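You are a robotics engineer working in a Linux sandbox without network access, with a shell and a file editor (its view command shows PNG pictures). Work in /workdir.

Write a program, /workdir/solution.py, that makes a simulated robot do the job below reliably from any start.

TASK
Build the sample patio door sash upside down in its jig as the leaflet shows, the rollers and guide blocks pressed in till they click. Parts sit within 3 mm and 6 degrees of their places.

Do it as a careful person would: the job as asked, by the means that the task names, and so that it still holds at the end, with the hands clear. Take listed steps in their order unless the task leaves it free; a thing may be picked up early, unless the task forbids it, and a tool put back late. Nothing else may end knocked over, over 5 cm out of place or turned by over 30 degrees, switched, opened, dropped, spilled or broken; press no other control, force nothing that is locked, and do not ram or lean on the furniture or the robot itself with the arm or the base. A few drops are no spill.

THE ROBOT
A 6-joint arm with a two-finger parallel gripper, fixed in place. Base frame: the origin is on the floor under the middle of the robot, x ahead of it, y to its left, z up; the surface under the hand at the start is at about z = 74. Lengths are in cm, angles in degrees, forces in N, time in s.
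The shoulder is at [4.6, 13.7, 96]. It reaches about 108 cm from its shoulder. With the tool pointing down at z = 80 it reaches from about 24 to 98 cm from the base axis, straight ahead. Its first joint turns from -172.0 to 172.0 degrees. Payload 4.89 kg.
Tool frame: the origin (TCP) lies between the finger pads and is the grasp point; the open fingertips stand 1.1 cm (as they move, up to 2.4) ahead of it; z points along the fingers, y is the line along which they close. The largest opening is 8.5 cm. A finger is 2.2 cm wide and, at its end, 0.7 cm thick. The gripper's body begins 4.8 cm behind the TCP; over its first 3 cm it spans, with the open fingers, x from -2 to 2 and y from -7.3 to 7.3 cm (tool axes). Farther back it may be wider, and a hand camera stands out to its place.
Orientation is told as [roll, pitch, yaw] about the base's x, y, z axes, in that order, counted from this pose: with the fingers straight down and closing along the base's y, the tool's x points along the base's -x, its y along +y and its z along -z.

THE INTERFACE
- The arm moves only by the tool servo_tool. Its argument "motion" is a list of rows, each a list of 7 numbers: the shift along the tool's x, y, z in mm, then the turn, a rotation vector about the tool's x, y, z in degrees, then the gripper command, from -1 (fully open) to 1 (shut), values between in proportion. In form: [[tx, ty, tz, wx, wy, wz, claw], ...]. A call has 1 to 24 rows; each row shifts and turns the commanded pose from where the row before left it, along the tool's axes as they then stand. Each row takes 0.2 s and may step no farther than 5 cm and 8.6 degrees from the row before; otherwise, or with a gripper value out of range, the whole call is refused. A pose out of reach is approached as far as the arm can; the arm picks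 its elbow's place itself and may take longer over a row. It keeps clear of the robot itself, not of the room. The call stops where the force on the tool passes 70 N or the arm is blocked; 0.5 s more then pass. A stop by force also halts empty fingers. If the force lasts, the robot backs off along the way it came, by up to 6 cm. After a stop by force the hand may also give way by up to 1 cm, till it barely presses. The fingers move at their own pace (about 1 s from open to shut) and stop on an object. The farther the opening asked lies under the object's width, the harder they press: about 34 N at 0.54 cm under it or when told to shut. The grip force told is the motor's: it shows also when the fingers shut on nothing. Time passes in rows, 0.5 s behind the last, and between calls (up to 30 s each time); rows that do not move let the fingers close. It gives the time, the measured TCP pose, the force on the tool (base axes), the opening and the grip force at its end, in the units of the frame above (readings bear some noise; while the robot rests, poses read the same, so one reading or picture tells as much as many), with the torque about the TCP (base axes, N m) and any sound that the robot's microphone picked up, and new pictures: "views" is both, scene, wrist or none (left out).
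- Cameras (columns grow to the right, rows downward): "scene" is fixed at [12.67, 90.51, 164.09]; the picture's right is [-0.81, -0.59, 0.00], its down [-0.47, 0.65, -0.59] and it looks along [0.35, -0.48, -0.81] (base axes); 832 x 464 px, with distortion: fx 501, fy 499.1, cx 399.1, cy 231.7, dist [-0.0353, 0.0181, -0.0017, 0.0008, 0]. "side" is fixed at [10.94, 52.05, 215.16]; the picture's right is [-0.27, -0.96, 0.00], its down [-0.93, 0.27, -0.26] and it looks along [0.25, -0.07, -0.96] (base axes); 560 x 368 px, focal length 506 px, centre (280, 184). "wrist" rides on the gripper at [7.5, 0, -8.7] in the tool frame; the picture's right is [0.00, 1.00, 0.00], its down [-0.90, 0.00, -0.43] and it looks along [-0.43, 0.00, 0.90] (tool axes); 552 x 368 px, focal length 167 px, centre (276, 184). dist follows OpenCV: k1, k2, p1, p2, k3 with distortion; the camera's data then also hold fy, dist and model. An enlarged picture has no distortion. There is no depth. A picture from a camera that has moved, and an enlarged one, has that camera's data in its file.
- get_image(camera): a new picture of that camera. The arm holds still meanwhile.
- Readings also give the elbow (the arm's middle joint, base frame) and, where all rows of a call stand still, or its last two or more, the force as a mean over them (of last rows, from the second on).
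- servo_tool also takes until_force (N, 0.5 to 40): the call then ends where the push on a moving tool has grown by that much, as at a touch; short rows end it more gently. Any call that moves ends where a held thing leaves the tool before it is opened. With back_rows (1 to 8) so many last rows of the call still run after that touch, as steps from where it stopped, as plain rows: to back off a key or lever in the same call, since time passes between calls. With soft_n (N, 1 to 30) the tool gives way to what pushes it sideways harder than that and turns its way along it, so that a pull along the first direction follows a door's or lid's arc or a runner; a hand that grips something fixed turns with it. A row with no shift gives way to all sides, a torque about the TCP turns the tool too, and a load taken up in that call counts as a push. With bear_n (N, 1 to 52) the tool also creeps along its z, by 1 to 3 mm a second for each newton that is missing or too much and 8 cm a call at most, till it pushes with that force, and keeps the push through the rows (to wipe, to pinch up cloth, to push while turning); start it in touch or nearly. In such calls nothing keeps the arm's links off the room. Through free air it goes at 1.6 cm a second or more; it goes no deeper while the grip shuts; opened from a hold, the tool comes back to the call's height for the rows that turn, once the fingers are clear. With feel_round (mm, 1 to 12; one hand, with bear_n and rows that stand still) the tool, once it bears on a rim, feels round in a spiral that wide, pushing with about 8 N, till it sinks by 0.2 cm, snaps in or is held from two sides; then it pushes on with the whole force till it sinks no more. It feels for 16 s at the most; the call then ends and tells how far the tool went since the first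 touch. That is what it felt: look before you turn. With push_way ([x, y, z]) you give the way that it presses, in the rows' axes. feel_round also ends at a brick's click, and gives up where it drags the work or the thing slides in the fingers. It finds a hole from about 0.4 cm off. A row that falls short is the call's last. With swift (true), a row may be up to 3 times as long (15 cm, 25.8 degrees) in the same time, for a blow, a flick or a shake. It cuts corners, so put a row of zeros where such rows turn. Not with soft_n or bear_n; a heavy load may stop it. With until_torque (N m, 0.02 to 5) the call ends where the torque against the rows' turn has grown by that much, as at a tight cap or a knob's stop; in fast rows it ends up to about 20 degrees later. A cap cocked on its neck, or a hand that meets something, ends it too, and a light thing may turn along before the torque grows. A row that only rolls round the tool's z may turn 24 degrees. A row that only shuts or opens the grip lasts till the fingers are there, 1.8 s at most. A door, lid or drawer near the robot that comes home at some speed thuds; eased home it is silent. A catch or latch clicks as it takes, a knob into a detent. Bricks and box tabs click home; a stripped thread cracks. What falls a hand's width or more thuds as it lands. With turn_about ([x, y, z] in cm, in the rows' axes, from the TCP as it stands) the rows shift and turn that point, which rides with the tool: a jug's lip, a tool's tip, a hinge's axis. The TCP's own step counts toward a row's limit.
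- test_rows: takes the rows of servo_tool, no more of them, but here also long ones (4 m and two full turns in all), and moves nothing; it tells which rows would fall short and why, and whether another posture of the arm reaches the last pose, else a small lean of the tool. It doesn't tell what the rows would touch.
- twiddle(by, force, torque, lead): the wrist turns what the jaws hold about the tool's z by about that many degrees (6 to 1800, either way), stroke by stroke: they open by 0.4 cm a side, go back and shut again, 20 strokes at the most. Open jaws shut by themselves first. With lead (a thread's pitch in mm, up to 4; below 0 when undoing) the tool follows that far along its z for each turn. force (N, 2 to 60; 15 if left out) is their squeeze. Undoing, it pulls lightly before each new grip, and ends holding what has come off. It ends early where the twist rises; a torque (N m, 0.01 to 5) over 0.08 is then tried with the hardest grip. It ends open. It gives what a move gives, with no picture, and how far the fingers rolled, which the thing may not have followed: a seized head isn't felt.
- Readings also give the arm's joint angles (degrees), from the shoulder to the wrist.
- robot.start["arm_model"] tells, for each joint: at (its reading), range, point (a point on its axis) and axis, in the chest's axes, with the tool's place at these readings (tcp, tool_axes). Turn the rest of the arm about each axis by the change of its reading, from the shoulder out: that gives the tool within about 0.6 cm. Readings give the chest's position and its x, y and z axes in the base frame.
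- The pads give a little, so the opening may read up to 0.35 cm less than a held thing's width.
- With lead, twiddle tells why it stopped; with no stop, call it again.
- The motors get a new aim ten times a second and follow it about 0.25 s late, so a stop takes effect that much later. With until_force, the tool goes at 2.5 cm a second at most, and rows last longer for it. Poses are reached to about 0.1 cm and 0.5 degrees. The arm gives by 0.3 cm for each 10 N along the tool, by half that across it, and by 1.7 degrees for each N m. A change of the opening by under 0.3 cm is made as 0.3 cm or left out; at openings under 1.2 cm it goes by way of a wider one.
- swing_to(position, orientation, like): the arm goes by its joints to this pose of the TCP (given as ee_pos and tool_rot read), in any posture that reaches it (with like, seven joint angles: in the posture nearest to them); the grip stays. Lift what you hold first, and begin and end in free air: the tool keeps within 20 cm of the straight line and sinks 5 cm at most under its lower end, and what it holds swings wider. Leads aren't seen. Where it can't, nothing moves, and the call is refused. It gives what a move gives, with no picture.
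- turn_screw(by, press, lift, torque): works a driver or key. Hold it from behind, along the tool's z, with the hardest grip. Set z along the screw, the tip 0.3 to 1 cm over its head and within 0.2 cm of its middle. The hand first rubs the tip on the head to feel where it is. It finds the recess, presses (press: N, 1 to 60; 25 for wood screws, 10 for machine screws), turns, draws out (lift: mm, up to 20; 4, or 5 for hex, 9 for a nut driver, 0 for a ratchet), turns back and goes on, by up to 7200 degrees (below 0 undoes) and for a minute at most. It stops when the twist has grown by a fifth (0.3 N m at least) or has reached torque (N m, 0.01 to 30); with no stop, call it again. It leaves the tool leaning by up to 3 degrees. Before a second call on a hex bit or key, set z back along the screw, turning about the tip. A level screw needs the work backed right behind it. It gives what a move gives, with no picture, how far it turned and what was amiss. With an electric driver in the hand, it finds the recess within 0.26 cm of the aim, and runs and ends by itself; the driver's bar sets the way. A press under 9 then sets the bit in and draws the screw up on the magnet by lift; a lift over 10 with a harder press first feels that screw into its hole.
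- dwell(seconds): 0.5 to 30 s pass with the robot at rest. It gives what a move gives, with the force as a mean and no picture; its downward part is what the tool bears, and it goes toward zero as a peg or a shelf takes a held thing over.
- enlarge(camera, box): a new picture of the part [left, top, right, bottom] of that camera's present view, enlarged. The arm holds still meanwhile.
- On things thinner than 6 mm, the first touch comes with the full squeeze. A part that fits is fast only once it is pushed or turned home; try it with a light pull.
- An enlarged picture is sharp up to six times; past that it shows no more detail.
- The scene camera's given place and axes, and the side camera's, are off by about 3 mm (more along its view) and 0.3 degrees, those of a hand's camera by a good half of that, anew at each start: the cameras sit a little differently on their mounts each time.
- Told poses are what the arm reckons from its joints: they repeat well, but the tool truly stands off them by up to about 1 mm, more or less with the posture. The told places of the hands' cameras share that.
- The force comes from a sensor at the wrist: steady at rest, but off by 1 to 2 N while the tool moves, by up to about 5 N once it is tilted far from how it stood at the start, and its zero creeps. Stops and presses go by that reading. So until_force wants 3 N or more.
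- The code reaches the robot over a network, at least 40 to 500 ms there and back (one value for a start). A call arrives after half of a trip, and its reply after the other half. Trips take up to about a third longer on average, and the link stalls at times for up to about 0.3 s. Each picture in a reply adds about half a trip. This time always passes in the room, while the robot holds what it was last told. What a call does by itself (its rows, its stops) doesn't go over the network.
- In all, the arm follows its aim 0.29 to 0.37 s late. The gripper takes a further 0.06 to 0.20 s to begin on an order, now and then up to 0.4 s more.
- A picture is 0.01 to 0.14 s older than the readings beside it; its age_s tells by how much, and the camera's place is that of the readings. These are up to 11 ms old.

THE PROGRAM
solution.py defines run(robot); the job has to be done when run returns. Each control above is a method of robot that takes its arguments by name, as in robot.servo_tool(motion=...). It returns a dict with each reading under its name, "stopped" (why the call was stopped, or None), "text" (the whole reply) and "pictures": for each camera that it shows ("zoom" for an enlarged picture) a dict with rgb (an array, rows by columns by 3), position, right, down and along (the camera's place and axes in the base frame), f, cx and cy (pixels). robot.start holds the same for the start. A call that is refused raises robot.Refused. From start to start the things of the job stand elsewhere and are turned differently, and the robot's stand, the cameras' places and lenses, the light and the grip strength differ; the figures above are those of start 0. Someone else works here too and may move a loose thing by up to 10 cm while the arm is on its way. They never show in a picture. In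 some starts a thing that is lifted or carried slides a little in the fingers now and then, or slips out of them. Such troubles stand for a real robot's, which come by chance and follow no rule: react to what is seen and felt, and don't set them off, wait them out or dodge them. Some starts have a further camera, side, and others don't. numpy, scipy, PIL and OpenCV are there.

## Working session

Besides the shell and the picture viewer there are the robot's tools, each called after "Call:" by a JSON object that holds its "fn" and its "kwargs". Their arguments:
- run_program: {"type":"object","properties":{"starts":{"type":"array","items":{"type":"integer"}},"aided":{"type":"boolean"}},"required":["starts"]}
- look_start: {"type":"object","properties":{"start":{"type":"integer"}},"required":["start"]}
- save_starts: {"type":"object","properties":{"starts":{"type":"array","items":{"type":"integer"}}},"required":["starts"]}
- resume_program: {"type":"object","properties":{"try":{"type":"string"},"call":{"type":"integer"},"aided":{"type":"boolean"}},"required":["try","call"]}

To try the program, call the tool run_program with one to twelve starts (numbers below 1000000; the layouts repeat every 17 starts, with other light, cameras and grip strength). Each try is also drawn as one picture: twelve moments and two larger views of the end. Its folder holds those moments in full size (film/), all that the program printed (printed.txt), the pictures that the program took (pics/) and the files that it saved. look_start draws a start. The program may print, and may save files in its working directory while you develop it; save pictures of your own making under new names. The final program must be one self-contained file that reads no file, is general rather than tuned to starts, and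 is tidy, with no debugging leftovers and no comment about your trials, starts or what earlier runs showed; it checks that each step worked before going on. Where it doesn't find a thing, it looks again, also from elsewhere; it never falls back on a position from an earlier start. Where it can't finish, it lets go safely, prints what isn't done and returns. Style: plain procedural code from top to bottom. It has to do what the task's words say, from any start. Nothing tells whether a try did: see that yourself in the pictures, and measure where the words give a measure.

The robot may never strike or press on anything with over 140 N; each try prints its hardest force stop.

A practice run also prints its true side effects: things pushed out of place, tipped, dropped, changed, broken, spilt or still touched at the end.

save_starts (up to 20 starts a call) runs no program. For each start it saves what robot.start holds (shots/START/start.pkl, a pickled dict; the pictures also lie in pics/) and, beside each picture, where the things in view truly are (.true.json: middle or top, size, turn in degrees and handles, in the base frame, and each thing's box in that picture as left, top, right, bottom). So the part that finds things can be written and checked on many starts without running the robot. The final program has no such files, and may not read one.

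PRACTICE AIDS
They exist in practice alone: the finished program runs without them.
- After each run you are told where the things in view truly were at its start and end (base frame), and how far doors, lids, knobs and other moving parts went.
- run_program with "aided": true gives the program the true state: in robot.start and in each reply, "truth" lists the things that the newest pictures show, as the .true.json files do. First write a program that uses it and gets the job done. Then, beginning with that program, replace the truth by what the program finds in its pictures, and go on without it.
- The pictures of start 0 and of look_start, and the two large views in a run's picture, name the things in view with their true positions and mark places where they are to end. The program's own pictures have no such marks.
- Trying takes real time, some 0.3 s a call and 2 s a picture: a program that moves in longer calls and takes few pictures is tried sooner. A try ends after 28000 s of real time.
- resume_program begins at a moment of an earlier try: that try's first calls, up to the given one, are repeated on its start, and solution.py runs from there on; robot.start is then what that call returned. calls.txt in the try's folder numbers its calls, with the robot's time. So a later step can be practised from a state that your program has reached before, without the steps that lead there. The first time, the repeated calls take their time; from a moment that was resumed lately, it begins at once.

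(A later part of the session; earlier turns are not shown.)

```bash
cd /workdir && cat src/f_task.py
```

```text
# ---------------------------------------------------------------- the steps of the leaflet

def step_of(name, kind, place, bases, depth, yaw=0):
    """place is the part's middle in the jig, bases what it goes into or onto, and depth how far."""
    return Record(name=name, kind=kind, place=frame(place, (0, 0, yaw)), bases=bases, depth=depth, clicks=kind in (ROLLER, GUIDE))


STEPS = [
    step_of('head rail', HEAD_RAIL, (0, 0, 2.4), ['jig'], 1.65),
    step_of('first lower peg', PEG, (-SOCKET, 0, 3.9), ['head rail'], 2.6),
    step_of('second lower peg', PEG, (SOCKET, 0, 3.9), ['head rail'], 2.6),
    step_of('first stile', STILE, (-SOCKET, 0, 10), ['head rail'], 2.4),
    step_of('second stile', STILE, (SOCKET, 0, 10), ['head rail'], 2.4, 180),
    step_of('pane', PANE, (0, 0, 9.9), ['first stile', 'second stile'], 12.8),
    step_of('first upper peg', PEG, (-SOCKET, 0, 15.9), ['first stile'], 2.6),
    step_of('second upper peg', PEG, (SOCKET, 0, 15.9), ['second stile'], 2.6),
    step_of('roller rail', ROLLER_RAIL, (0, 0, 18.2), ['first stile', 'second stile'], 2.4),
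    step_of('first roller', ROLLER, (-ROLLER_POCKET, 0, 19.9), ['roller rail'], 2.35),
    step_of('second roller', ROLLER, (ROLLER_POCKET, 0, 19.9), ['roller rail'], 2.35),
    step_of('first guide block', GUIDE, (-SOCKET, 0, 20.3), ['roller rail'], 1.2),
    step_of('second guide block', GUIDE, (SOCKET, 0, 20.3), ['roller rail'], 1.2),
    step_of('dust seal', SEAL, (0, 0, 20.4), ['roller rail'], 1.2),
]
HOVER = 2.0


def goal_of(step):
    """Where a part belongs, going by where the things that take it really stand."""
    bases = [world.built[name] for name in step.bases]
    if len(bases) == 1:
        return bases[0].pose @ inv(bases[0].place) @ step.place
    ends = np.array([base.pose[:3, 3] for base in bases])
    yaw = np.degrees(np.arctan2(*(ends[1] - ends[0])[1::-1]))
    return frame(ends.mean(0) + [0, 0, step.place[2, 3] - bases[0].place[2, 3]], (0, 0, yaw))


def goals_of(step):
    """The goal in all its equal turns; a small part may also be let go when it is short of its seat."""
    shorts = [0] if step.kind not in (ROLLER, GUIDE, SEAL) else np.arange(0, step.depth - 0.55, 0.3)
    return [Record(pose=raised(goal_of(step), short) @ turn, turn=turn, short=short,
                   rise=step.depth - short + HOVER, cost=1.5 * short, final=True)
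            for turn in step.kind.alike for short in shorts]


# ---------------------------------------------------------------- taking and putting down

def close_ups(thing):
    """Pictures of a part near the fingers, taken at rest. They also tell where the tool is."""
    settle(arm.aim)
    if thing.kind is STILE:
        views = [photo(3, apply(thing.pose, (0, 0, z))) for z in (-5, 5)]
    else:
        views = [photo(3, thing.pose[:3, 3] - [0, 0, 1]) if thing.kind.half[0] < 3 else photo()]
    arm.aim = views[-1].tool
    return views


def identify(thing):
    """Takes a close look at a loose part. Tells whether it lies as was thought."""
    views = close_ups(thing)
    fits = [fit_pose(thing, pose, views, FLAT, (0.5, 0.3, 0.15)) for pose in flips(thing.kind, thing.pose, 0.7)]
    fit = max(fits, key=lambda fit: fit.evidence * (1.15 if fit is fits[0] else 1))
    note('look', thing.kind.name, show(fit.pose), np.array([f.evidence for f in fits]).round(), float(fit.quality), fit.count, 'shift', np.array(apart(fit.pose, thing.pose)), versus(thing, fit.pose))  #DEV
    if fit.quality < (0.36 if thing.kind in (GUIDE, SEAL) else 0.45) or fit.count < 10:
        world.things = others(thing)
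        raise Trouble(f'the {thing.kind.name} is not where it was')
    as_thought = fit is fits[0] and (apart(fit.pose, thing.pose) < (0.6, 8)).all()
    thing.pose = fit.pose
    return as_thought


def pick(plan):
    """Takes a part and lifts it. Does not where a close look calls for another plan."""
    thing = plan.thing
    set_opening(plan.width + plan.play)
    travel(standoff(thing.kind, thing.pose, thing.pose @ plan.tool, plan.width))
    if not identify(thing):
        return False
    tool = thing.pose @ plan.tool
    above = standoff(thing.kind, thing.pose, tool, plan.width)
    if not (settle(above) and move(tool, step=0.5, until_force=8)):
        move(above)
        raise Trouble(f'the fingers met something on their way to the {thing.kind.name}')
    set_opening(0)
    if not -0.35 - 1.6 * (plan.skew > 0) < arm.opening - plan.width < 0.35:
        set_opening(plan.width + plan.play)
        move(above)
        raise Trouble(f'the fingers did not get the {thing.kind.name}')
    arm.load, arm.hold, arm.contact, arm.snapped = thing, inv(plan.tool), apply(inv(plan.tool), plan.contact), False
    if not move(raised(arm.aim, lift_of(thing)), step=0.75):
        raise Trouble(f'the {thing.kind.name} did not come up')
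    return True


def face_view(pane):
    """A picture of the held pane from the fixed camera, in a list, since the hand's camera sees it edge on."""
    base = min((t for t in world.things if t.kind in (JIG, HOLDER)), key=lambda t: apart(t.pose, pane.pose)[0])
    view = scene_photo((pane.pose + base.pose)[:3, 3] / 2 + [0, 0, 2], 38)
    return [view] if calibrate_scene(view, [t for t in others(pane) if apart(t.pose, base.pose)[0] < 16]) else []


def fit_held(views, reaches=(0.4, 0.25, 0.12, 0.08, 0.05)):
    """Fits the held part to pictures. It may have slid or turned between the pads."""
    load, pivot = arm.load, arm.aim @ frame(arm.contact)

    def fit_from(x, z, angle):
        pose = pivot @ frame((x, 0, z), (0, angle, 0)) @ inv(pivot) @ load.pose
        return fit_pose(load, pose, views, (0.2, 0.04, 0.15, 0.1, 2, 0.3), reaches, pivot)

    fit = fit_from(0, 0, 0)
    for angles, gain in (((-12, -5, 0, 5, 12), 0.06), (range(-90, 91, 6), 0.15)):
        slid = max(itertools.starmap(fit_from, itertools.product((-0.5, 0, 0.5), (-0.3, 0.3, 0.9), angles)),
                   key=lambda fit: fit.quality * (fit.count > 12))
        note('  alt', float(fit.quality), float(slid.quality), np.array(apart(fit.pose, slid.pose)), versus(load, slid.pose))  #DEV
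        fit = slid if slid.quality > fit.quality + gain else fit
        if fit.quality > 0.5:
            break
    change = inv(pivot) @ fit.pose @ inv(load.pose) @ pivot  #DEV
    note('hold', load.kind.name, change[:3, 3], turn_of(change), float(fit.quality), fit.count, versus(load, fit.pose))  #DEV
    return fit


def measure_hold():
    """Finds how the part lies in the fingers now. Gives the pictures from the hand's camera."""
    load = arm.load
    load.pose = arm.aim @ arm.hold
    views = close_ups(load)
    if load.kind is PANE:
        faces = face_view(load)
        load.pose = fit_held(views + faces).pose if faces else load.pose
    else:
        load.pose = fit_held(views).pose
    arm.hold = inv(arm.aim) @ load.pose
    return views


def release(play=1.2):
    """Opens the fingers, lifts them off whatever they touch and draws them back from the part."""
    thing, width = arm.load, arm.opening
    thing.pose, arm.load = arm.aim @ arm.hold, None
    set_opening(width + play)
    move(raised(arm.aim, 0.6), raised(arm.aim, 0.6), standoff(thing.kind, thing.pose, raised(arm.aim, 0.6), width), step=1)


def put_down(rest, square=True):
    """Sets the held part on the bench. It is measured first if it is held square."""
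    thing = arm.load
    travel(raised(rest.pose, rest.rise) @ inv(arm.hold))
    if square:
        measure_hold()
    seat = rest.pose @ inv(arm.hold)
    settle(raised(seat, rest.rise - 0.9))
    move(raised(seat, -0.4), step=0.2, until_force=4)
    release(1.2 if square else 2)
    thing.pose = rest.pose
    identify(thing)


# ---------------------------------------------------------------- fitting a part

TRIALS = [(0, 0, 0), (0, 0, 0), (0.15, 0, 0), (-0.15, 0, 0), (0, 0.15, 0), (0, -0.15, 0), (0, 0, 1), (0, 0, -1),
          (0.15, 0.15, 0), (-0.15, -0.15, 0), (0.15, -0.15, 0), (-0.15, 0.15, 0)]


def height_over(pose):
    return arm.reply['ee_pos'][2] - pose[2, 3]


def line_up(step, turn, trial):
    """Measures the held part and what takes it, and brings it over its place. Gives the tool's pose at the seat."""
    views = measure_hold()
    for base in (world.built[name] for name in step.bases):
        fit = fit_pose(base, base.pose, views, (0.03, 0.03, 0, 0, 0, 0.1), (0.25, 0.12, 0.08))
        note('base', base.kind.name, (fit.pose - base.pose)[:3, 3], apart(fit.pose, base.pose)[1], float(fit.quality), fit.count, versus(base, fit.pose))  #DEV
        if fit.quality > 0.4 and camera_of(views[0])[2, 2] < -0.5:
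            base.pose = fit.pose
    seat = goal_of(step) @ frame((*trial[:2], 0), (0, 0, trial[2])) @ turn @ inv(arm.hold)
    if not usable([raised(seat, step.depth - 0.6)], hand_boxes(arm.opening), obstacles(), 0)[0]:
        raise Trouble(f'the {step.name} has slid too far in the fingers')
    move(raised(seat, step.depth + 1.5))
    settle(raised(seat, step.depth + 0.4))
    return seat


def enter(step, seat):
    """Lowers the held part into the mouth of its place. Tells whether it went in."""
    move(raised(seat, step.depth - 0.6), step=0.125, until_force=5)
    note('ENTRY', step.name, step.depth - height_over(seat))  #DEV
    if step.kind is not PANE or height_over(seat) > step.depth - 0.35:
        return height_over(seat) < step.depth - 0.35
    # A pane that catches by a corner turns between the pads before the wrist feels it.
    move(raised(seat, step.depth - 1.8), step=0.25, until_force=5)
    arm.load.pose = arm.aim @ arm.hold
    faces = face_view(arm.load)
    return not faces or apart(fit_held(faces).pose, arm.load.pose)[1] < 3


def insert(step, goal):
    """Leads the held part into its place and lets go of it."""
    travel(raised(goal.pose, goal.rise) @ inv(arm.hold))
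    for trial in TRIALS:
        seat = line_up(step, goal.turn, trial)
        if enter(step, seat):
            move(raised(seat, goal.short or -0.2), step=0.5 if step.depth > 5 else 0.25, until_force=10)
            note('MISS', height_over(seat), 'short', goal.short)  #DEV
            if height_over(seat) < max(min(1.2, step.depth - 0.7), goal.short + 0.25):
                release()
                return
        move(raised(seat, step.depth + 1.2), step=0.75)
    raise Trouble(f'the {step.name} would not go in')


def hand_over(spot, yaws):
    """The tool with its shut fingertips on a spot on top of the sash, in the yaw and lean that are easiest to get to."""
    axis = unit(np.cross(spot[:3, 3] - arm.shoulder, [0, 0, 1]))
    leans = np.repeat([0, 5, 10, 15], len(yaws))
    tools = np.array([frame(turn=axis * lean) @ spot @ turned(z=yaw) @ POINTING_DOWN for lean, yaw in zip(leans, itertools.cycle(yaws))])
    for tool in tools:
        corners = np.c_[rectangle(1.1, 0.7), np.zeros(4)] @ tool[:3, :3].T
        touching = corners[corners[:, 2] < corners[:, 2].min() + 0.04].mean(0)
        tool[:3, 3] = spot[:3, 3] - fingertip(0) * tool[:3, 2] - touching * [0.7, 0.7, 1]
    swing = np.abs(joints_for(tools)[0] - joints_for(arm.aim)[0]).max(1)
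    good = joints_for(tools)[1] & usable(raised(tools, 3.5), hand_boxes(0), obstacles(), 0.3)
    return tools[(swing + 40 * leans + 2000 * ~good).argmin()]


def press(step, thing):
    """Pushes a part home with the shut fingertips, and feels whether it is at its seat."""
    rail = step.kind in (HEAD_RAIL, ROLLER_RAIL)
    set_opening(0)
    for x in (-8.6, 8.6) if rail else (0,):
        top = hand_over(goal_of(step) @ frame((x, 0, step.kind.half[2])), (90, -90) if rail else (0, 180))
        above = raised(top, max(thing.pose[2, 3] - goal_of(step)[2, 3], 0) + 2)
        travel(above)
        settle(above)
        move(raised(top, -0.6), step=0.2, until_force=7)
        note('PRESS', step.name, 7, height_over(top), show(top))  #DEV
        for force in (20, 32, 40) if step.clicks and -0.4 < height_over(top) < 0.5 else ():
            if not arm.snapped:
                move(raised(top, -2), step=0.15, until_force=force)
                note('PRESS', step.name, force, height_over(top), arm.snapped)  #DEV
        height = height_over(top)
        move(raised(top, max(height, 0) + 2.5))
    if not -0.3 < height < 0.22:
        raise Trouble(f'the {step.name} is not at its seat')
    thing.pose = goal_of(step)


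def count_as_built(step, thing):
    thing.built, thing.place, world.built[step.name] = True, step.place, thing
    world.things = others(thing) + [thing]


def finish(step, thing):
    """Sees that a part is in its place, presses it home where that is needed, and counts it as built."""
    thing.pose = goal_of(step)
    views = close_ups(thing)
    fit = max((fit_pose(thing, raised(thing.pose, height), views, (0.05, 0.05, 0.2, 0.5, 0.5, 0.5), (0.3, 0.2, 0.12, 0.08))
               for height in (0, 0.5, 1)), key=lambda fit: fit.quality)
    note('placed', step.name, (fit.pose - thing.pose)[:3, 3], turn_of(inv(thing.pose) @ fit.pose), float(fit.quality), fit.count, versus(thing, fit.pose))  #DEV
    if step.clicks or fit.quality < 0.5 or not same_pose(step.kind, fit.pose, thing.pose, 0.25, 2 if step.kind.half[0] < 3 else 1):
        thing.pose = fit.pose
        press(step, thing)
    else:
        thing.pose = fit_pose(thing, thing.pose, views, (0.05, 0.05, 0, 0, 0, 0.5), (0.3, 0.12, 0.08)).pose
    count_as_built(step, thing)


def loose_parts():
    return [thing for thing in world.things if not thing.built and thing.kind not in (HOLDER, LEAFLET)]


def shifting_plan(thing):
    """The best way to give a part more room, or None. Each part gets two turns at most."""
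    plan = first_with_a_way(shifting_plans(thing)) if thing.shifts < 2 else None
    thing.shifts += plan is not None
    return plan


def plan_for(step):
    """The best next grip for a step. Of several parts it prefers the one that the sash will hem in most."""
    loose = [thing for thing in loose_parts() if thing.kind is step.kind]
    if not loose:
        raise Trouble(f'no {step.kind.name} was found')
    later = [cost_later(thing.kind, thing.pose) * (len(loose) > 1) for thing in loose]
    plans = []
    for planner in (direct_plans, regrip_plans):
        for thing, hemmed in zip(loose, later):
            for plan in planner(thing, goals_of(step)):
                plan.cost += max(later) - hemmed
                plans.append(plan)
        best = first_with_a_way(plans)
        if best and best.cost < HOPELESS:
            break
    neighbours = sorted(loose_parts(), key=lambda thing: min(apart(thing.pose, wanted.pose)[0] for wanted in loose))
    for thing in neighbours[:len(loose) + 2]:
        best = best or shifting_plan(thing)
    if best is None:
        raise Trouble(f'there is no way to take the {step.name}')
    return best


def plan_for_room():
    """A plan to shift a part that could not be taken from where it is once the sash stands, or None."""
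    for thing in loose_parts():
        if thing.kind is not STILE and cost_later(thing.kind, thing.pose) == HOPELESS:
            plan = shifting_plan(thing)
            if plan:
                return plan
    return None


def work_on(step):
    """Moves a part on by one grip: to its place, or to where it can be taken better."""
    plan = (step.name == 'first stile' and plan_for_room()) or plan_for(step)
    note('STEP', step.name, plan.thing.kind.name, float(plan.cost), 'pick', show(plan.thing.pose @ plan.tool), 'place', show(plan.goal.pose @ plan.tool), plan.width, plan.skew, plan.goal.final)  #DEV
    if not pick(plan):
        return
    if plan.goal.final:
        insert(step, plan.goal)
        finish(step, plan.thing)
    else:
        put_down(plan.goal, square=not plan.skew)


# ---------------------------------------------------------------- recovering

def search_all(views):
    for kinds in ([HOLDER], [HEAD_RAIL, ROLLER_RAIL, PANE, STILE], [PEG, ROLLER, GUIDE, SEAL]):
        search(kinds, views)
    find_fallen(views)


def survey(shift):
    """Looks over the bench, forgets the loose things that have gone and finds those that are missing."""
    views = survey_views(shift)
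    right_sash(views)
    for thing in world.things:
        if not thing.built and thing.kind is not LEAFLET:
            fit = fit_pose(thing, thing.pose, views, FLAT, (0.3, 0.2))
            thing.pose, thing.quality = fit.pose, fit.quality
            if fit.quality < .6: note('   refit', thing.kind.name, float(fit.quality), versus(thing, fit.pose))  #DEV
    world.things = [t for t in world.things if t.built or t.kind is LEAFLET or t.quality > 0.5]
    search_all(views)
    note('survey: missing', [k.name for k, _ in STOCK if missing(k)], [(t.kind.name, versus(t, t.pose)) for t in world.things if off(t)])  #DEV


def right_sash(views):
    """Pushes the sash upright with the fingers if it has tipped against the side of the jig."""
    top = world.built.get('roller rail') or world.built.get('pane')
    if top is None:
        return
    foot = world.jig.pose @ frame((0, 0, 0.8))
    fits = [fit_pose(top, foot @ turned(x=lean) @ inv(foot) @ top.pose, views, (0, 0.1, 0.1, 3, 0, 0), (0.8, 0.4, 0.2), foot)
            for lean in (0, -5, 5, -10, 10)]
    leaning = max(fits, key=lambda fit: fit.evidence).pose
    note('lean', apart(leaning, top.pose), np.array([f.evidence for f in fits]), versus(top, leaning))  #DEV
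    if apart(leaning, top.pose)[1] < 2.5:
        return
    grip = frame((0, 0, top.kind.half[2]))
    upright = raised(hand_over(top.pose @ grip, (0, 180)), -2.8)
    between = frame(0.6 * ((leaning - top.pose) @ grip)[:3, 3] * [1, 1, 0]) @ upright
    set_opening(FULL_OPENING)
    travel(raised(between, 7))
    if move(between, upright, step=0.5, until_force=10):
        for opening in np.linspace(7, 2 * top.kind.half[1] + 0.4, 5):
            set_opening(opening)
        set_opening(5)
    move(raised(arm.aim, 7))
    raise Trouble('the sash had tipped')


def look_in_place(step):
    """Looks whether a part that is not on the bench has got into its place, and if so finishes the step."""
    thing, goal = part_of(step.kind, goal_of(step)), goal_of(step)
    top = apply(goal, (0, 0, step.kind.half[2]))
    views = [look_from(top + [-9, side, 15], top, 0, 1.75 if step.kind.half[0] > 3 else 2.5) for side in (-8, 8)]
    views = [view for view in views if view]
    fit = max((fit_pose(thing, raised(goal, height), views, (0.05, 0.05, 0.3, 2, 2, 0.5), (0.3, 0.2, 0.12))
               for height in np.arange(0, min(step.depth, 2.4), 0.5)), key=lambda fit: fit.evidence)
    note('in place?', step.name, (fit.pose - goal)[:3, 3], float(fit.quality), fit.count, versus(thing, fit.pose))  #DEV
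    if fit.quality > 0.55:
        thing.pose = fit.pose
        press(step, thing)
        count_as_built(step, thing)


def lay_aside():
    """Puts the held part on the bench, whichever way it can be put down with the grip that it has."""
    thing = arm.load
    for rest in sorted(resting_places(thing), key=lambda rest: rest.cost + (rest.pose @ inv(arm.hold))[2, 2] * 10):
        tool = rest.pose @ inv(arm.hold)
        if (usable([tool], hand_boxes(arm.opening + 1.2), obstacles(), 0.05)[0]
                and route(arm.aim, raised(tool, rest.rise), carried_boxes(), obstacles())):
            return put_down(rest)
    raise Trouble(f'there is no place to put the {thing.kind.name} down')


def lower_and_release():
    move(raised(arm.aim, world.top - lowest(arm.aim @ carried_boxes())), step=0.5, until_force=4)
    release()


def withdraw():
    """Raises the empty hand above all that is on the bench."""
    rise = max(world.top + 24 - arm.aim[2, 3], 4)
    inward = unit((arm.shoulder - arm.aim[:3, 3]) * [1, 1, 0])
    for shift in ([0, 0, rise], inward * 8 + [0, 0, rise], inward * 16 + [0, 0, rise], [0, 0, 4]):
        if joints_for(frame(shift) @ arm.aim)[1][0] and route(arm.aim, frame(shift) @ arm.aim, carried_boxes(), obstacles()):
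            return travel(frame(shift) @ arm.aim)


def recover(step, count):
    if arm.load:
        lay_aside()
    withdraw()
    survey((0, 4, -4)[count % 3])
    if missing(step.kind):
        look_in_place(step)


# ---------------------------------------------------------------- the job

def look_around():
    """Finds the bench, the leaflet, the jig and the parts."""
    world.bench = find_bench(world.whole_view)
    unknown = [box((9, 24), (-5, 42), (0, 15)), box((13, 24), (-5, 42), (0, 31)), box((-24, 24), (-42, 42), (0, 15))]
    world.keep_out = np.concatenate([keep_out_around(world.bench), world.bench @ np.array(unknown)])
    views = survey_views(0)
    find_leaflet(views)
    search([JIG], views)
    world.jig = world.built['jig'] = world.things[-1]
    world.jig.built, world.jig.place = True, np.eye(4)
    middle = world.jig.pose[:3, 3]
    calibrate(views + [view for view in (look_from(middle + [0, 0, 28], middle, yaw) for yaw in (-100, -15, 70, 155)) if view])
    world.top = world.bench[2, 3] = world.jig.pose[2, 3]
    world.keep_out = keep_out_around(world.bench)
    search_all(views)


def build():
    """Does the steps in their order. After a trouble it looks over the bench again."""
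    for step in STEPS:
        troubles = 0
        for _ in range(30):
            if step.name in world.built:
                break
            try:
                if world.upset:
                    recover(step, troubles - 1)
                    world.upset = False
                    dump('recovered')  #DEV
                else:
                    work_on(step)
            except Trouble as trouble:
                note('TROUBLE', trouble)  #DEV
                troubles, world.upset = troubles + 1, True
                dump('trouble')  #DEV
                if troubles > 6:
                    raise
        dump(step.name)  #DEV
        if step.name not in world.built:
            raise Trouble(f'the {step.name} could not be brought to its place')


def stand_down():
    """Lets go of what is held, on the bench if that can be done, and takes the hand away."""
    for action in (lay_aside, lower_and_release, withdraw):
        try:
            if arm.load or action is withdraw:
                action()
        except (Trouble, robot.Refused) as trouble:
            print('While clearing away:', trouble)


def run(the_robot):
    global robot
    robot = the_robot
    robot = Counted(the_robot)  #DEV
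    vars(arm).update(reply=robot.start, claw=-1.0, opening=FULL_OPENING, load=None, snapped=False,
                     mount_error=np.eye(4), shoulder=np.array([6.0, 0, 96]))
    arm.whole_view = view_of(robot.start['pictures']['wrist'], True)
    arm.aim = arm.whole_view.tool
    vars(world).update(top=74.0, scene_error=np.eye(4), things=[], built={}, upset=False)
    world.whole_view = view_of(robot.start['pictures']['scene'], False)
    for kind, _ in STOCK[2:]:
        kind.grips = grips_of(kind)
    try:
        look_around()
        build()
    except (Trouble, robot.Refused) as trouble:
        print('Stopped:', trouble)
    stand_down()
    left = [step.name for step in STEPS if step.name not in world.built]
    print('Not done: ' + ', '.join(left) if left else 'The sash is built.')
```

```bash
cd /workdir && cat dev/hooks.py dev/build.py dev/lib.py dev/ev.sh dev/rep.sh dev/pic.py dev/seeat.py dev/m_res.py dev/m_drop.py dev/m_drop1.py; ls runs
```

```text
import time as _time, warnings; warnings.filterwarnings("ignore", "Gimbal")
np.set_printoptions(precision=2, suppress=True, linewidth=200)
_log = Record(f=None, t0=_time.process_time())
def note(*a):
    if _log.f is None: _log.f = open('o.txt', 'w', buffering=1)
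    print('[%.0f]' % (_time.process_time() - _log.t0), *[('%.2f' % v if isinstance(v, float) else v) for v in a], file=_log.f)
def brief(r):
    ex = [l for l in r['text'].split('\n') if l.split(':')[0] not in ('time','ee_pos','tool_rot','ft_force','torque','gripper_width','gripper_force','joint angles','elbow','chest position','chest axes','mean force',"joints allow a turn about the tool's z of") and not l.startswith('stopped')]
    return 't%s %s %s F%s w%s %s %s' % (r['time'], r['ee_pos'], r['tool_rot'], r['ft_force'], r['gripper_width'], (r['stopped'] or '')[:90], ' '.join(ex) + (' KEYS %s' % [(k, r[k]) for k in r if k not in ('text','pictures','truth') and 'snap' in str(r[k])] if 'snap' in r['text'] else ''))
def show(T):
    return '%s %s' % (np.round(T[:3, 3], 2), np.round(Rotation.from_matrix(T[:3, :3]).as_euler('xyz', degrees=True), 1))
def keep(name, obj):
    import pickle; pickle.dump(obj, open(name + '.pkl', 'wb'))
_TN={'head rail':'head rail','corner peg':'corner peg','stile':'sash stile','pane':'acrylic pane','roller rail':'roller rail','dust seal':'dust seal','roller':'sash roller','guide block':'guide block','pane holder':'pane holder'}
def versus(thing, pose):
    c = [t for t in (getattr(world, 'truth', None) or []) if t['name'] == _TN.get(thing.kind.name)]
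    if not c: return ''
    t = min(c, key=lambda t: norm(t['centre'] - pose[:3, 3]))
    return 'ERR %s yaw %.1f/%s tilt %.1f/%s' % (np.round(pose[:3, 3] - t['centre'], 2), np.degrees(np.arctan2(pose[1, 0], pose[0, 0])), t['yaw'], np.degrees(np.arccos(min(1, abs(pose[2, 2])))), t['tilt'])
class Counted:
    def __init__(s, r, n=0): s.r = r; s.n = n; s.start = r.start; s.Refused = r.Refused
    def __getattr__(s, k):
        f = getattr(s.r, k)
        def g(**a):
            s.n += 1; out = f(**a)
            if isinstance(out, dict) and out.get('truth'): world.truth = out['truth']
            return out
        return g
def _kinds(): return {k.name: k for k in (HEAD_RAIL, ROLLER_RAIL, PEG, STILE, PANE, ROLLER, GUIDE, SEAL, JIG, HOLDER, LEAFLET)}
def dump(tag):
    import pickle
    K = {id(k): n for n, k in _kinds().items()}; K.update({id(s): i for i, s in enumerate(STEPS)})
    class P(pickle.Pickler):
        def persistent_id(s, o):
            if isinstance(o, Record) and id(o) in K: return K[id(o)]
            if isinstance(o, np.ndarray) and o.size > 50000: return 'z' + ' '.join(map(str, o.shape))
    P(open('s_%03d.pkl' % robot.n, 'wb')).dump((vars(arm), vars(world), robot.n)); note('DUMP', robot.n, tag)
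def restore(path):
    import pickle
    class U(pickle.Unpickler):
        def persistent_load(s, n): return STEPS[n] if isinstance(n, int) else np.zeros((368, 552, 3), 'f4') if n == 'none' else np.zeros(list(map(int, n[1:].split())), 'f4') if n[0] == 'z' else _kinds()[n]
    a, w, n = U(open(path, 'rb')).load(); vars(arm).update(a); vars(world).update(w)
    for kind, _ in STOCK[2:]: kind.grips = grips_of(kind)
    for t in world.things: vars(t).setdefault('doubtful', False)
    return n
def off(t):
    c = [u for u in (getattr(world, 'truth', None) or []) if u['name'] == _TN.get(t.kind.name)]
    return c and t.kind is not HOLDER and 0.4 < min(norm(u['centre'] - t.pose[:3, 3]) for u in c) < 6
def resume(the_robot, path):
    global robot
    robot = Counted(the_robot, restore(path))
import sys,glob,re
final='--final' in sys.argv; args=[a for a in sys.argv[1:] if not a.startswith('--')]
out='solution.py'
for a in sys.argv:
    if a.startswith('--out='): out=a[6:]
src=''.join(open(f).read() for f in sorted(glob.glob('/workdir/src/*.py')))
if final: src=''.join(l for l in src.splitlines(True) if not l.rstrip().endswith('#DEV'))
else: src+=open('/workdir/dev/hooks.py').read()+''.join('\n\n'+open(a).read() for a in args)
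open('/workdir/'+out,'w').write(src); compile(src,out,'exec'); print(out,len(src.splitlines()),'lines')
import sys,glob,pickle,json,os
sys.path.insert(0,'/workdir/dev')
for _f in sorted(glob.glob('/workdir/src/*.py'))+['/workdir/dev/hooks.py']: exec(compile(open(_f).read(),_f,'exec'))
def note(*a): print(*[('%.2f' % v if isinstance(v, float) else v) for v in a])
from mont import mont
arm.opening=8.52; arm.mount_error=np.eye(4); world.scene_error=np.eye(4); arm.shoulder=np.array([6,0,96.]); arm.load=None; world.top=74.
def load(f,on_hand=True,opening=8.52):
    p=json.load(open(f.replace('.png','.json'))); p['rgb']=cv2.imread(f)[...,::-1]; arm.opening=opening; return view_of(p,on_hand)
def start(s): return pickle.load(open(f'/workdir/shots/{s}/start.pkl','rb'))
def truth(s): return json.load(open(f'/workdir/shots/{s%17}/pics/000_scene.true.json'))['things']
def bgr(i): return np.ascontiguousarray(np.nan_to_num(i).clip(0,255).astype('u1')[...,::-1])
def zooms(d): return [load(f) for f in sorted(glob.glob(d+'/pics/*zoom.png')) if abs(json.load(open(f.replace('.png','.json')))['position'][2]-74)<62]
def drawbox(im,v,B,col=(0,0,255),k=1):
    C=np.array(list(itertools.product((-1,1),repeat=3)),float); uv=(project(v,apply(B,C))+.5)*k-.5
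    for i in range(8):
        for j in range(i):
            if np.abs(C[i]-C[j]).sum()==2: cv2.line(im,tuple((uv[i]*16).astype(int)),tuple((uv[j]*16).astype(int)),col,1,cv2.LINE_AA,4)
def draw(v,items,k=2,crop=None,gain=1):
    im=cv2.resize(bgr(255*(v.image/255)**(1/gain)),None,fx=k,fy=k,interpolation=cv2.INTER_CUBIC); P=[]
    for s,T in items:
        m=edge_profiles(v,camera_of(v),s,T,.1,[])
        if not m: continue
        for p,a in zip(m.pixels,m.across):
            t=a[::-1]*[1,-1]*1.2; P.append(p)
            cv2.line(im,*[tuple(np.round(((q+.5)*k-.5)*16).astype(int)) for q in (p-t,p+t)],(0,0,255),1,cv2.LINE_AA,4)
    if crop and P:
        lo=np.maximum((np.min(P,0)-crop)*k,0).astype(int); hi=((np.max(P,0)+crop)*k).astype(int); im=im[lo[1]:hi[1],lo[0]:hi[0]]
    return im
world.things=[]
STARTS=(17,1,2,3,5,6,9,11,12,13,32)
NAMES={'head rail':HEAD_RAIL,'corner peg':PEG,'sash stile':STILE,'acrylic pane':PANE,'roller rail':ROLLER_RAIL,'dust seal':SEAL,'sash roller':ROLLER,'guide block':GUIDE}
def true_things(s):
    out=[]
    for t in truth(s):
        if t['name'] in NAMES:
            k=NAMES[t['name']]; out.append(Record(kind=k,built=False,pose=frame(t['centre'],(0,0,t['yaw']))@(turned(x=90) if k is ROLLER else turned())))
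    return out
KINDS={k.name:k for k in (HEAD_RAIL,ROLLER_RAIL,PEG,STILE,PANE,ROLLER,GUIDE,SEAL,JIG,HOLDER,LEAFLET)}
def load_world(s):
    w=pickle.load(open(glob.glob(f'/workdir/runs/01[67]_start{s}/w.pkl')[0],'rb'))
    world.things=[Record(kind=KINDS[n],pose=p,shifts=0,built=n=='jig',quality=q,merit=m) for n,p,q,m in w['things']]
    world.bench=w['bench']; world.top=w['top']; arm.mount_error=w['mount']; arm.aim=w['aim']; arm.load=None; arm.opening=8.52
    world.jig=[t for t in world.things if t.kind is JIG][0]; world.jig.place=np.eye(4); world.built={'jig':world.jig}
    world.keep_out=keep_out_around(world.bench)
def fake_build(step,thing=None):
    thing=thing or [t for t in world.things if t.kind is step.kind and not t.built][0]
    thing.pose=goal_of(step); thing.place=step.place; thing.built=True; world.built[step.name]=thing
def all_grips():
    for kind,_ in STOCK[2:]: kind.grips=grips_of(kind)
#!/bin/bash
# events of a run, from the first trouble on
for d in "$@"; do echo "== $d"; grep -nE 'STEP|TROUBLE|survey|stopped' $d/o.txt | grep -v 'changed by as much' | sed -e 's/  */ /g' -e 's/\[[0-9]*\] //' | awk '/STEP/{if(!t){last=$0;next}} /TROUBLE|stopped/{if(!t&&last)print last; t=3} /STEP/{t--} {print}' | cut -c1-${W:-170} | head -${N:-24}; done
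#!/bin/bash
# usage: rep.sh pattern runs...
p="$1"; shift
for d in "$@"; do echo "== $d"; grep -E "$p" $d/o.txt | cut -c1-${W:-200}; done
# usage: pic.py run pattern [max]: the wrist zoom pictures taken just before log lines that match
import sys,re,glob,os,json,cv2,numpy as np
d,pat=sys.argv[1:3]; mx=int(sys.argv[3]) if len(sys.argv)>3 else 4
fs=sorted(glob.glob(d+'/pics/*zoom.json'),key=lambda f:int(os.path.basename(f).split('_')[0])); J=[json.load(open(f)) for f in fs]
from scipy.spatial.transform import Rotation as R
last=None; out=[]; k0=0
for l in open(d+'/o.txt'):
    m=re.search(r' t([\d.]+) \[(.*?)\] \[(.*?)\]',l)
    if m: last=m
    if re.search(pat,l) and len(out)<mx:
        p=np.array(eval(last[2])); Rm=R.from_euler('xyz',eval(last[3]),degrees=True).as_matrix()@np.diag([-1,1,-1]); c=p+Rm@[7.5,0,-8.75]
        k=next((k for k in range(k0,len(J)) if np.linalg.norm(J[k]['position']-c)<0.09),None)
        if k is None: continue
        k0=k+1; im=cv2.imread(fs[k][:-4]+'png'); im=(255*(im/255)**.7).astype('u1'); print(fs[k],l[:150].strip()); out.append(cv2.resize(im,(480,320),interpolation=cv2.INTER_AREA))
while len(out)%3: out.append(0*out[0])
cv2.imwrite(sys.argv[4] if len(sys.argv)>4 else '/tmp/a.png',np.vstack([np.hstack(out[i:i+3]) for i in range(0,len(out),3)]))
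# usage: seeat.py run x y z [last n]  -> crops round a point in the last n pictures
exec(open('/workdir/dev/lib.py').read())
d=sys.argv[1]; P=np.array(list(map(float,sys.argv[2:5]))); n=int(sys.argv[5]) if len(sys.argv)>5 else 8
fs=sorted(glob.glob(d+'/pics/*zoom.png'),key=lambda f:int(os.path.basename(f).split('_')[0])); skip=int(sys.argv[6]) if len(sys.argv)>6 else 0
out=[]
for f in fs[len(fs)-n-skip:len(fs)-skip]:
    v=load(f); u=project(v,P); r=v.focal[0]*7/norm(v.told[:3,3]-P)
    M=np.array([[r/120,0,u[0]-r],[0,r/120,u[1]-r]]); im=cv2.warpAffine(bgr(v.image),M,(240,240),flags=cv2.INTER_CUBIC|cv2.WARP_INVERSE_MAP)
    cv2.putText(im,os.path.basename(f)[:4],(2,12),0,.45,(0,0,255)); out.append(im)
while len(out)%4: out.append(0*out[0])
cv2.imwrite('/tmp/a.png',np.vstack([np.hstack(out[i:i+4]) for i in range(0,len(out),4)]))
def run(the_robot):
    import glob, pickle
    here = np.array(the_robot.start['ee_pos'])
    for path in RESUME:
        resume(the_robot, path)
        if norm(arm.aim[:3, 3] - here) < 0.5: break
    else: raise SystemExit('no dump fits')
    if not hasattr(world, 'whole_view'):
        world.whole_view = view_of(robot.get_image(camera='scene')['pictures']['scene'], False)
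    try:
        body()
    except (Trouble, robot.Refused) as trouble:
        print('Stopped:', trouble)
    stand_down()
    print('left', [step.name for step in STEPS if step.name not in world.built])
_send, _travel = send, travel
_drop = Record(after=None, rng=None, counts={})
def travel(goal):
    if arm.load and not getattr(arm.load, 'safe', False):
        k = arm.load.kind.name
        key = (k, len(world.built))
        if _drop.rng.random() < CHANCE.get(k, 0) and _drop.counts.get(key, 0) < MOST:
            _drop.counts[key] = _drop.counts.get(key, 0) + 1
            c = route(arm.aim, goal, carried_boxes(), obstacles())
            n = sum(len(sweep(a, b, 3)) for a, b in zip(c, c[1:])) if c else 1
            _drop.after = 1 + int(_drop.rng.integers(max(1, min(n - 2, 24))))
    try: _travel(goal)
    finally: _drop.after = None
def send(poses, options):
    if _drop.after is None or not arm.load: return _send(poses, options)
    if len(poses) <= _drop.after - 1:
        _drop.after -= len(poses); return _send(poses, options)
    n, _drop.after = _drop.after, None
    _send(poses[:n], options)
    note('DROP', arm.load.kind.name, show(arm.aim @ arm.hold))
    arm.claw = float(np.clip(1 - 2 * (arm.opening + 1) / FULL_OPENING, -1, 1)); _send(poses[n:n + 3] or [arm.aim], {})
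    _send([arm.aim] * 3, {}); arm.claw = 1.0; _send([arm.aim] * 6, {})
    return _send([arm.aim], {})
def build_all():
    """like build, but goes on past independent steps that fail"""
    _drop.rng = np.random.default_rng(SEED + int(world.bench[0, 3] * 7 + world.bench[1, 3] * 100))
    while True:
        try: return build()
        except Trouble as t:
            step = next(s for s in STEPS if s.name not in world.built)
            note('FAILED', step.name, t); print('FAILED', step.name, t)
            if step.kind not in (ROLLER, GUIDE, SEAL): raise
            world.built[step.name] = None; world.upset = True
CHANCE={'roller':.6,'guide block':.7,'dust seal':.7,'corner peg':.4,'stile':.4}; MOST=2; SEED=1
_build = build
def build():
    global build
    mine, build = build, _build
    try: build_all()
    finally: build = mine
002_start0
003_start0
004_start0
005_start0
006_start0
007_start0
008_start0
009_start0
010_start0
011_start0
012_start0
012_start15
013_start1
013_start11
013_start12
013_start13
013_start17
013_start2
013_start3
013_start32
013_start5
013_start6
013_start9
014_start11
014_start13
014_start17
014_start3
014_start32
014_start9
015_start0
016_start0
016_start1
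016_start2
016_start3
016_start4
016_start5
016_start6
016_start7
016_start8
017_start10
017_start11
017_start12
017_start13
017_start14
017_start15
017_start16
017_start9
018_start1
018_start15
019_start15
019_start16
019_start5
019_start7
020_start1
021_start1
022_start1
023_start3
023_start4
024_start3
024_start4
025_start0
026_start20
026_start21
026_start22
026_start23
027_start20
027_start21
028_start34
028_start39
028_start42
028_start45
028_start47
028_start49
029_start49
030_start39
031_start36
031_start41
031_start44
```

```bash
cd /workdir && grep -hE "hold (guide|dust)" runs/02[6-9]*/o.txt runs/03*/o.txt | sed -e 's/  */ /g' | cut -c1-170; python3 dev/pic.py runs/031_start41 'hold (guide|dust)' 9
```

```text
[66] hold guide block [ 0.03 0.03 -0.02] [ 0. 0.81 -0.02] 0.60 92 ERR [ 0.06 -0.05 0.08] yaw 90.4/-90.0 tilt 0.9/1
[69] hold guide block [ 0.12 0.05 -0.15] [ 0.01 -3.64 -0.15] 0.60 106 ERR [ 0.01 -0.27 0.23] yaw 90.7/-89.0 tilt 3.7/0
[72] hold dust seal [-0.22 0.05 0.19] [-0. 2.16 0.14] 0.71 78 ERR [ 0.12 -0.26 -0.15] yaw 90.6/-89.0 tilt 2.3/0
[70] hold guide block [-0.04 -0. -0.01] [-0. 0.86 -0.02] 0.64 89 ERR [-0.02 -0.01 -0.08] yaw 90.2/-90.0 tilt 1.1/1
[75] hold dust seal [ 0.05 -0.01 0.14] [-0. 2.93 -0.18] 0.69 95 ERR [-0.04 0.1 -0.09] yaw 90.2/-90.0 tilt 2.9/2
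[76] hold dust seal [ 0.09 -0.01 -0.24] [-0.02 0.8 0.17] 0.67 103 ERR [ 0.08 -0.08 0.17] yaw 59.8/-120.0 tilt 0.6/1
[70] hold guide block [ 0.14 0.07 -0.08] [ 0.01 1.82 -0.1 ] 0.56 109 ERR [-0.16 -0.12 0.1 ] yaw 90.1/-90.0 tilt 1.8/1
[72] hold guide block [0. 0.03 0.03] [ 0. 0.81 -0.09] 0.67 100 ERR [-0.16 -0. -0.03] yaw -0.3/180.0 tilt 0.7/0
[74] hold dust seal [-0.07 0.05 0.01] [ 0.02 1.04 -0.05] 0.57 77 ERR [-0.1 0.01 0.05] yaw 89.6/-90.0 tilt 1.1/0
[37] hold guide block [-0.05 -0.02 0.1 ] [-0.01 0.19 0.04] 0.52 87 ERR [ 0.1 0.15 -0.12] yaw -0.1/0.0 tilt 0.5/0
[38] hold guide block [ 0.07 -0.01 -0.01] [-0. 1.39 0.03] 0.74 94 ERR [ 0.06 0.04 -0.07] yaw 90.1/-90.0 tilt 1.1/0
[39] hold guide block [-0.04 0.01 0.01] [-0. 0.33 0.1 ] 0.85 89 ERR [ 0.05 0.04 -0.02] yaw -0.0/90.0 tilt 0.3/1
[41] hold guide block [-0.02 0.01 -0.03] [0. 0.54 0.03] 0.77 90 ERR [0.03 0.07 0.02] yaw -179.6/0.0 tilt 0.6/0
[42] hold dust seal [0.1 0.02 0.04] [ 0.01 0.03 -0.26] 0.71 84 ERR [0.08 0.09 0.3 ] yaw 90.3/-90.0 tilt 0.1/1
[81] hold guide block [-0.01 0.01 -0.01] [ 0. 0.96 -0.01] 0.60 91 ERR [-0.01 -0.01 0.03] yaw -0.3/-90.0 tilt 0.6/0
[83] hold guide block [-0.03 0.01 0.01] [0. 0.71 0. ] 0.69 85 ERR [ 0.04 -0.04 0.05] yaw 89.9/0.0 tilt 0.7/0
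[84] hold dust seal [ 0.04 0.01 -0.25] [-0.01 1.05 0.11] 0.58 97 ERR [-0.06 -0.07 0.22] yaw 89.5/90.0 tilt 0.8/1
[52] hold guide block [-0.06 0.02 -0. ] [ 0. 0.15 -0. ] 0.55 88 ERR [ 0.05 0.17 -0.05] yaw 90.1/-180.0 tilt 0.4/0
[54] hold guide block [-0.03 0.02 0.11] [ 0.01 0.39 -0.08] 0.61 83 ERR [-0.05 0.2 -0.05] yaw 90.0/180.0 tilt 0.5/0
[55] hold dust seal [ 0.07 0.02 -0.39] [ 0. 0.64 -0.03] 0.58 102 ERR [-0.03 0.12 0.3 ] yaw 90.0/-90.0 tilt 0.9/0
[6] hold guide block [-0.04 -0. -0.09] [ 0.01 1.45 -0.11] 0.72 86 ERR [0.01 0.09 0.05] yaw 90.7/-89.0 tilt 1.6/0
[14] hold dust seal [-0. 0.01 0.09] [ 0.01 -25.32 0.12] 0.70 80 ERR [-0.12 -0.34 0.1 ] yaw -29.9/150.0 tilt 25.1/0
[16] hold dust seal [ 0.18 -0.01 -0.53] [-0. -0.59 -0.04] 0.62 106 ERR [-0.01 0.09 0.39] yaw 90.1/90.0 tilt 0.6/0
[108] hold guide block [ 0.4 -0.01 -0.53] [-0. 5.06 0.02] 0.61 106 ERR [-0.47 -0.01 0.44] yaw -179.5/-90.0 tilt 5.2/0
[113] hold guide block [ 0. -0.01 -0.02] [-0. 0.83 0.04] 0.78 97 ERR [-0.12 0.03 -0.06] yaw 90.6/-179.0 tilt 1.1/0
[121] hold guide block [-0.06 -0.01 -0.02] [-0. 0.46 0.02] 0.57 96 ERR [-0.07 -0.07 -0.07] yaw -48.5/0.0 tilt 89.7/90
[123] hold guide block [-0.08 -0.03 0.11] [0. 0.2 0.01] 0.72 65 ERR [ 0.08 0.06 -0.02] yaw -179.5/91.0 tilt 0.2/0
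[137] hold dust seal [-0.11 -0. 0.05] [-0. 5.91 0.04] 0.62 91 ERR [ 0.12 -0.12 -0.13] yaw 60.1/60.0 tilt 83.7/90
[142] hold dust seal [-0.37 -0.02 0.3 ] [-0.01 2.47 0.08] 0.76 94 ERR [-0.16 0.16 -0.41] yaw 0.4/0.0 tilt 2.2/180
[152] hold dust seal [-0.05 -0.01 0.13] [ 0. -2.86 -0.03] 0.68 48 ERR [-0.1 -0.05 0.03] yaw 34.2/77.0 tilt 86.9/90
[154] hold dust seal [-0.13 -0.02 -0. ] [-0. 2.54 -0.03] 0.71 55 ERR [-0.13 -0.04 0.21] yaw -89.3/-89.0 tilt 2.3/0
[162] hold guide block [-0.09 -0.04 0.07] [-0.01 0.63 0.1 ] 0.59 87 ERR [-0.05 -0.04 -0.07] yaw 179.3/179.0 tilt 0.7/0
[165] hold guide block [ 0.05 -0.03 0.1 ] [0. 1.12 0.05] 0.68 92 ERR [-0.04 0.01 -0.13] yaw 179.4/179.0 tilt 0.9/0
[167] hold dust seal [-0.17 -0.03 0.12] [ -0. -13.21 -0.11] 0.73 60 ERR [-0.36 -0.08 -0.16] yaw -90.5/-90.0 tilt 13.4/0
[168] hold dust seal [ 0.13 -0.03 -0.27] [ 0.01 1.76 -0.08] 0.69 80 ERR [-0.34 -0.03 0.03] yaw -90.2/-90.0 tilt 2.0/14
[169] hold dust seal [-0.09 -0.06 0.2 ] [ 0. -1.16 -0.09] 0.82 83 ERR [-0.31 0.02 -0.18] yaw -90.5/-90.0 tilt 1.3/12
[169] hold dust seal [ 0.13 -0.04 -0.26] [-0. 1. -0.01] 0.78 84 ERR [-0.3 0.12 0.19] yaw -90.4/-90.0 tilt 0.9/13
[170] hold dust seal [-0.13 0.01 0.22] [-0. -0.88 -0.05] 0.86 82 ERR [-0.3 0.05 -0.12] yaw -90.5/-90.0 tilt 0.8/12
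[171] hold dust seal [-0.06 0.01 0.11] [ 0. 0.12 -0.04] 0.84 83 ERR [-0.28 0.1 -0.25] yaw -90.4/-90.0 tilt 0.1/13
[171] hold dust seal [-0.02 0.02 0.02] [-0.01 0.14 0.02] 0.83 83 ERR [-0.29 0.03 -0.18] yaw -90.1/-90.0 tilt 0.3/13
[172] hold dust seal [-0.44 0.09 0.68] [-0.02 0.3 -0.06] 0.69 84 ERR [-0.43 -0.05 -1.06] yaw -89.3/-89.0 tilt 0.4/13
[52] hold guide block [ 0.36 0.02 -0.48] [-0. 5.11 -0.03] 0.55 105 ERR [-0.41 -0.09 0.43] yaw 89.3/-1.0 tilt 5.0/0
[53] hold guide block [-0.37 -0. 0.38] [ 0. -3.48 -0. ] 0.63 96 ERR [ 0.05 -0.08 -0.04] yaw 0.3/-90.0 tilt 3.4/5
[55] hold guide block [ 0.05 0.02 -0.01] [ 0. 0.9 -0.07] 0.75 96 ERR [ 0.08 -0.09 -0.09] yaw -0.2/-90.0 tilt 0.7/0
[65] hold guide block [ 0.42 0.02 -0.59] [ 0. 4.81 -0.01] 0.66 105 ERR [0.08 0.34 0.46] yaw 89.5/90.0 tilt 4.8/0
[69] hold guide block [ 0.08 0. -0.08] [-0. 0.59 -0.03] 0.50 108 ERR [0.49 0.11 0.49] yaw 30.1/30.0 tilt 0.6/5
[73] hold guide block [-0.13 0.02 -0.56] [ -0. -12.75 0.02] 0.62 86 ERR [ 0.32 -0.06 0.51] yaw 89.4/89.0 tilt 12.6/1
[74] hold guide block [0.24 0. 0.6 ] [ 0.01 13.24 -0.05] 0.74 95 ERR [ 0.04 -0.13 -0.06] yaw -0.1/0.0 tilt 13.1/13
[76] hold guide block [ 0.2 -0.01 -0.24] [-0. 2.27 0.01] 0.72 100 ERR [0.06 0.02 0.17] yaw -0.5/0.0 tilt 2.2/0
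[77] hold guide block [ 0.05 -0. -0.06] [-0.01 0.65 -0.03] 0.73 100 ERR [0.02 0.11 0.17] yaw -0.0/0.0 tilt 0.7/2
[78] hold guide block [ 0.01 -0. -0.01] [-0. 0.08 -0.05] 0.73 100 ERR [0.05 0.16 0.21] yaw -0.2/0.0 tilt 0.5/3
[82] hold dust seal [-0.08 -0. 0.15] [ 0. 1.75 -0.22] 0.57 96 ERR [-0.02 0.07 -0.21] yaw 89.7/90.0 tilt 1.7/0
runs/031_start41/pics/761_zoom.json [162] hold guide block [-0.09 -0.04  0.07] [-0.01  0.63  0.1 ] 0.59 87 ERR [-0.05 -0.04 -0.07] yaw 179.3/179.0 tilt 0.7/0
runs/031_start41/pics/787_zoom.json [165] hold guide block [ 0.05 -0.03  0.1 ] [0.   1.12 0.05] 0.68 92 ERR [-0.04  0.01 -0.13] yaw 179.4/179.0 tilt 0.9/0
runs/031_start41/pics/815_zoom.json [167] hold dust seal [-0.17 -0.03  0.12] [ -0.   -13.21  -0.11] 0.73 60 ERR [-0.36 -0.08 -0.16] yaw -90.5/-90.0 tilt 13.4/0
runs/031_start41/pics/821_zoom.json [168] hold dust seal [ 0.13 -0.03 -0.27] [ 0.01  1.76 -0.08] 0.69 80 ERR [-0.34 -0.03  0.03] yaw -90.2/-90.0 tilt 2.0/14
runs/031_start41/pics/827_zoom.json [169] hold dust seal [-0.09 -0.06  0.2 ] [ 0.   -1.16 -0.09] 0.82 83 ERR [-0.31  0.02 -0.18] yaw -90.5/-90.0 tilt 1.3/12
runs/031_start41/pics/833_zoom.json [169] hold dust seal [ 0.13 -0.04 -0.26] [-0.    1.   -0.01] 0.78 84 ERR [-0.3   0.12  0.19] yaw -90.4/-90.0 tilt 0.9/13
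runs/031_start41/pics/839_zoom.json [170] hold dust seal [-0.13  0.01  0.22] [-0.   -0.88 -0.05] 0.86 82 ERR [-0.3   0.05 -0.12] yaw -90.5/-90.0 tilt 0.8/12
runs/031_start41/pics/846_zoom.json [171] hold dust seal [-0.06  0.01  0.11] [ 0.    0.12 -0.04] 0.84 83 ERR [-0.28  0.1  -0.25] yaw -90.4/-90.0 tilt 0.1/13
runs/031_start41/pics/852_zoom.json [171] hold dust seal [-0.02  0.02  0.02] [-0.01  0.14  0.02] 0.83 83 ERR [-0.29  0.03 -0.18] yaw -90.1/-90.0 tilt 0.3/13
```

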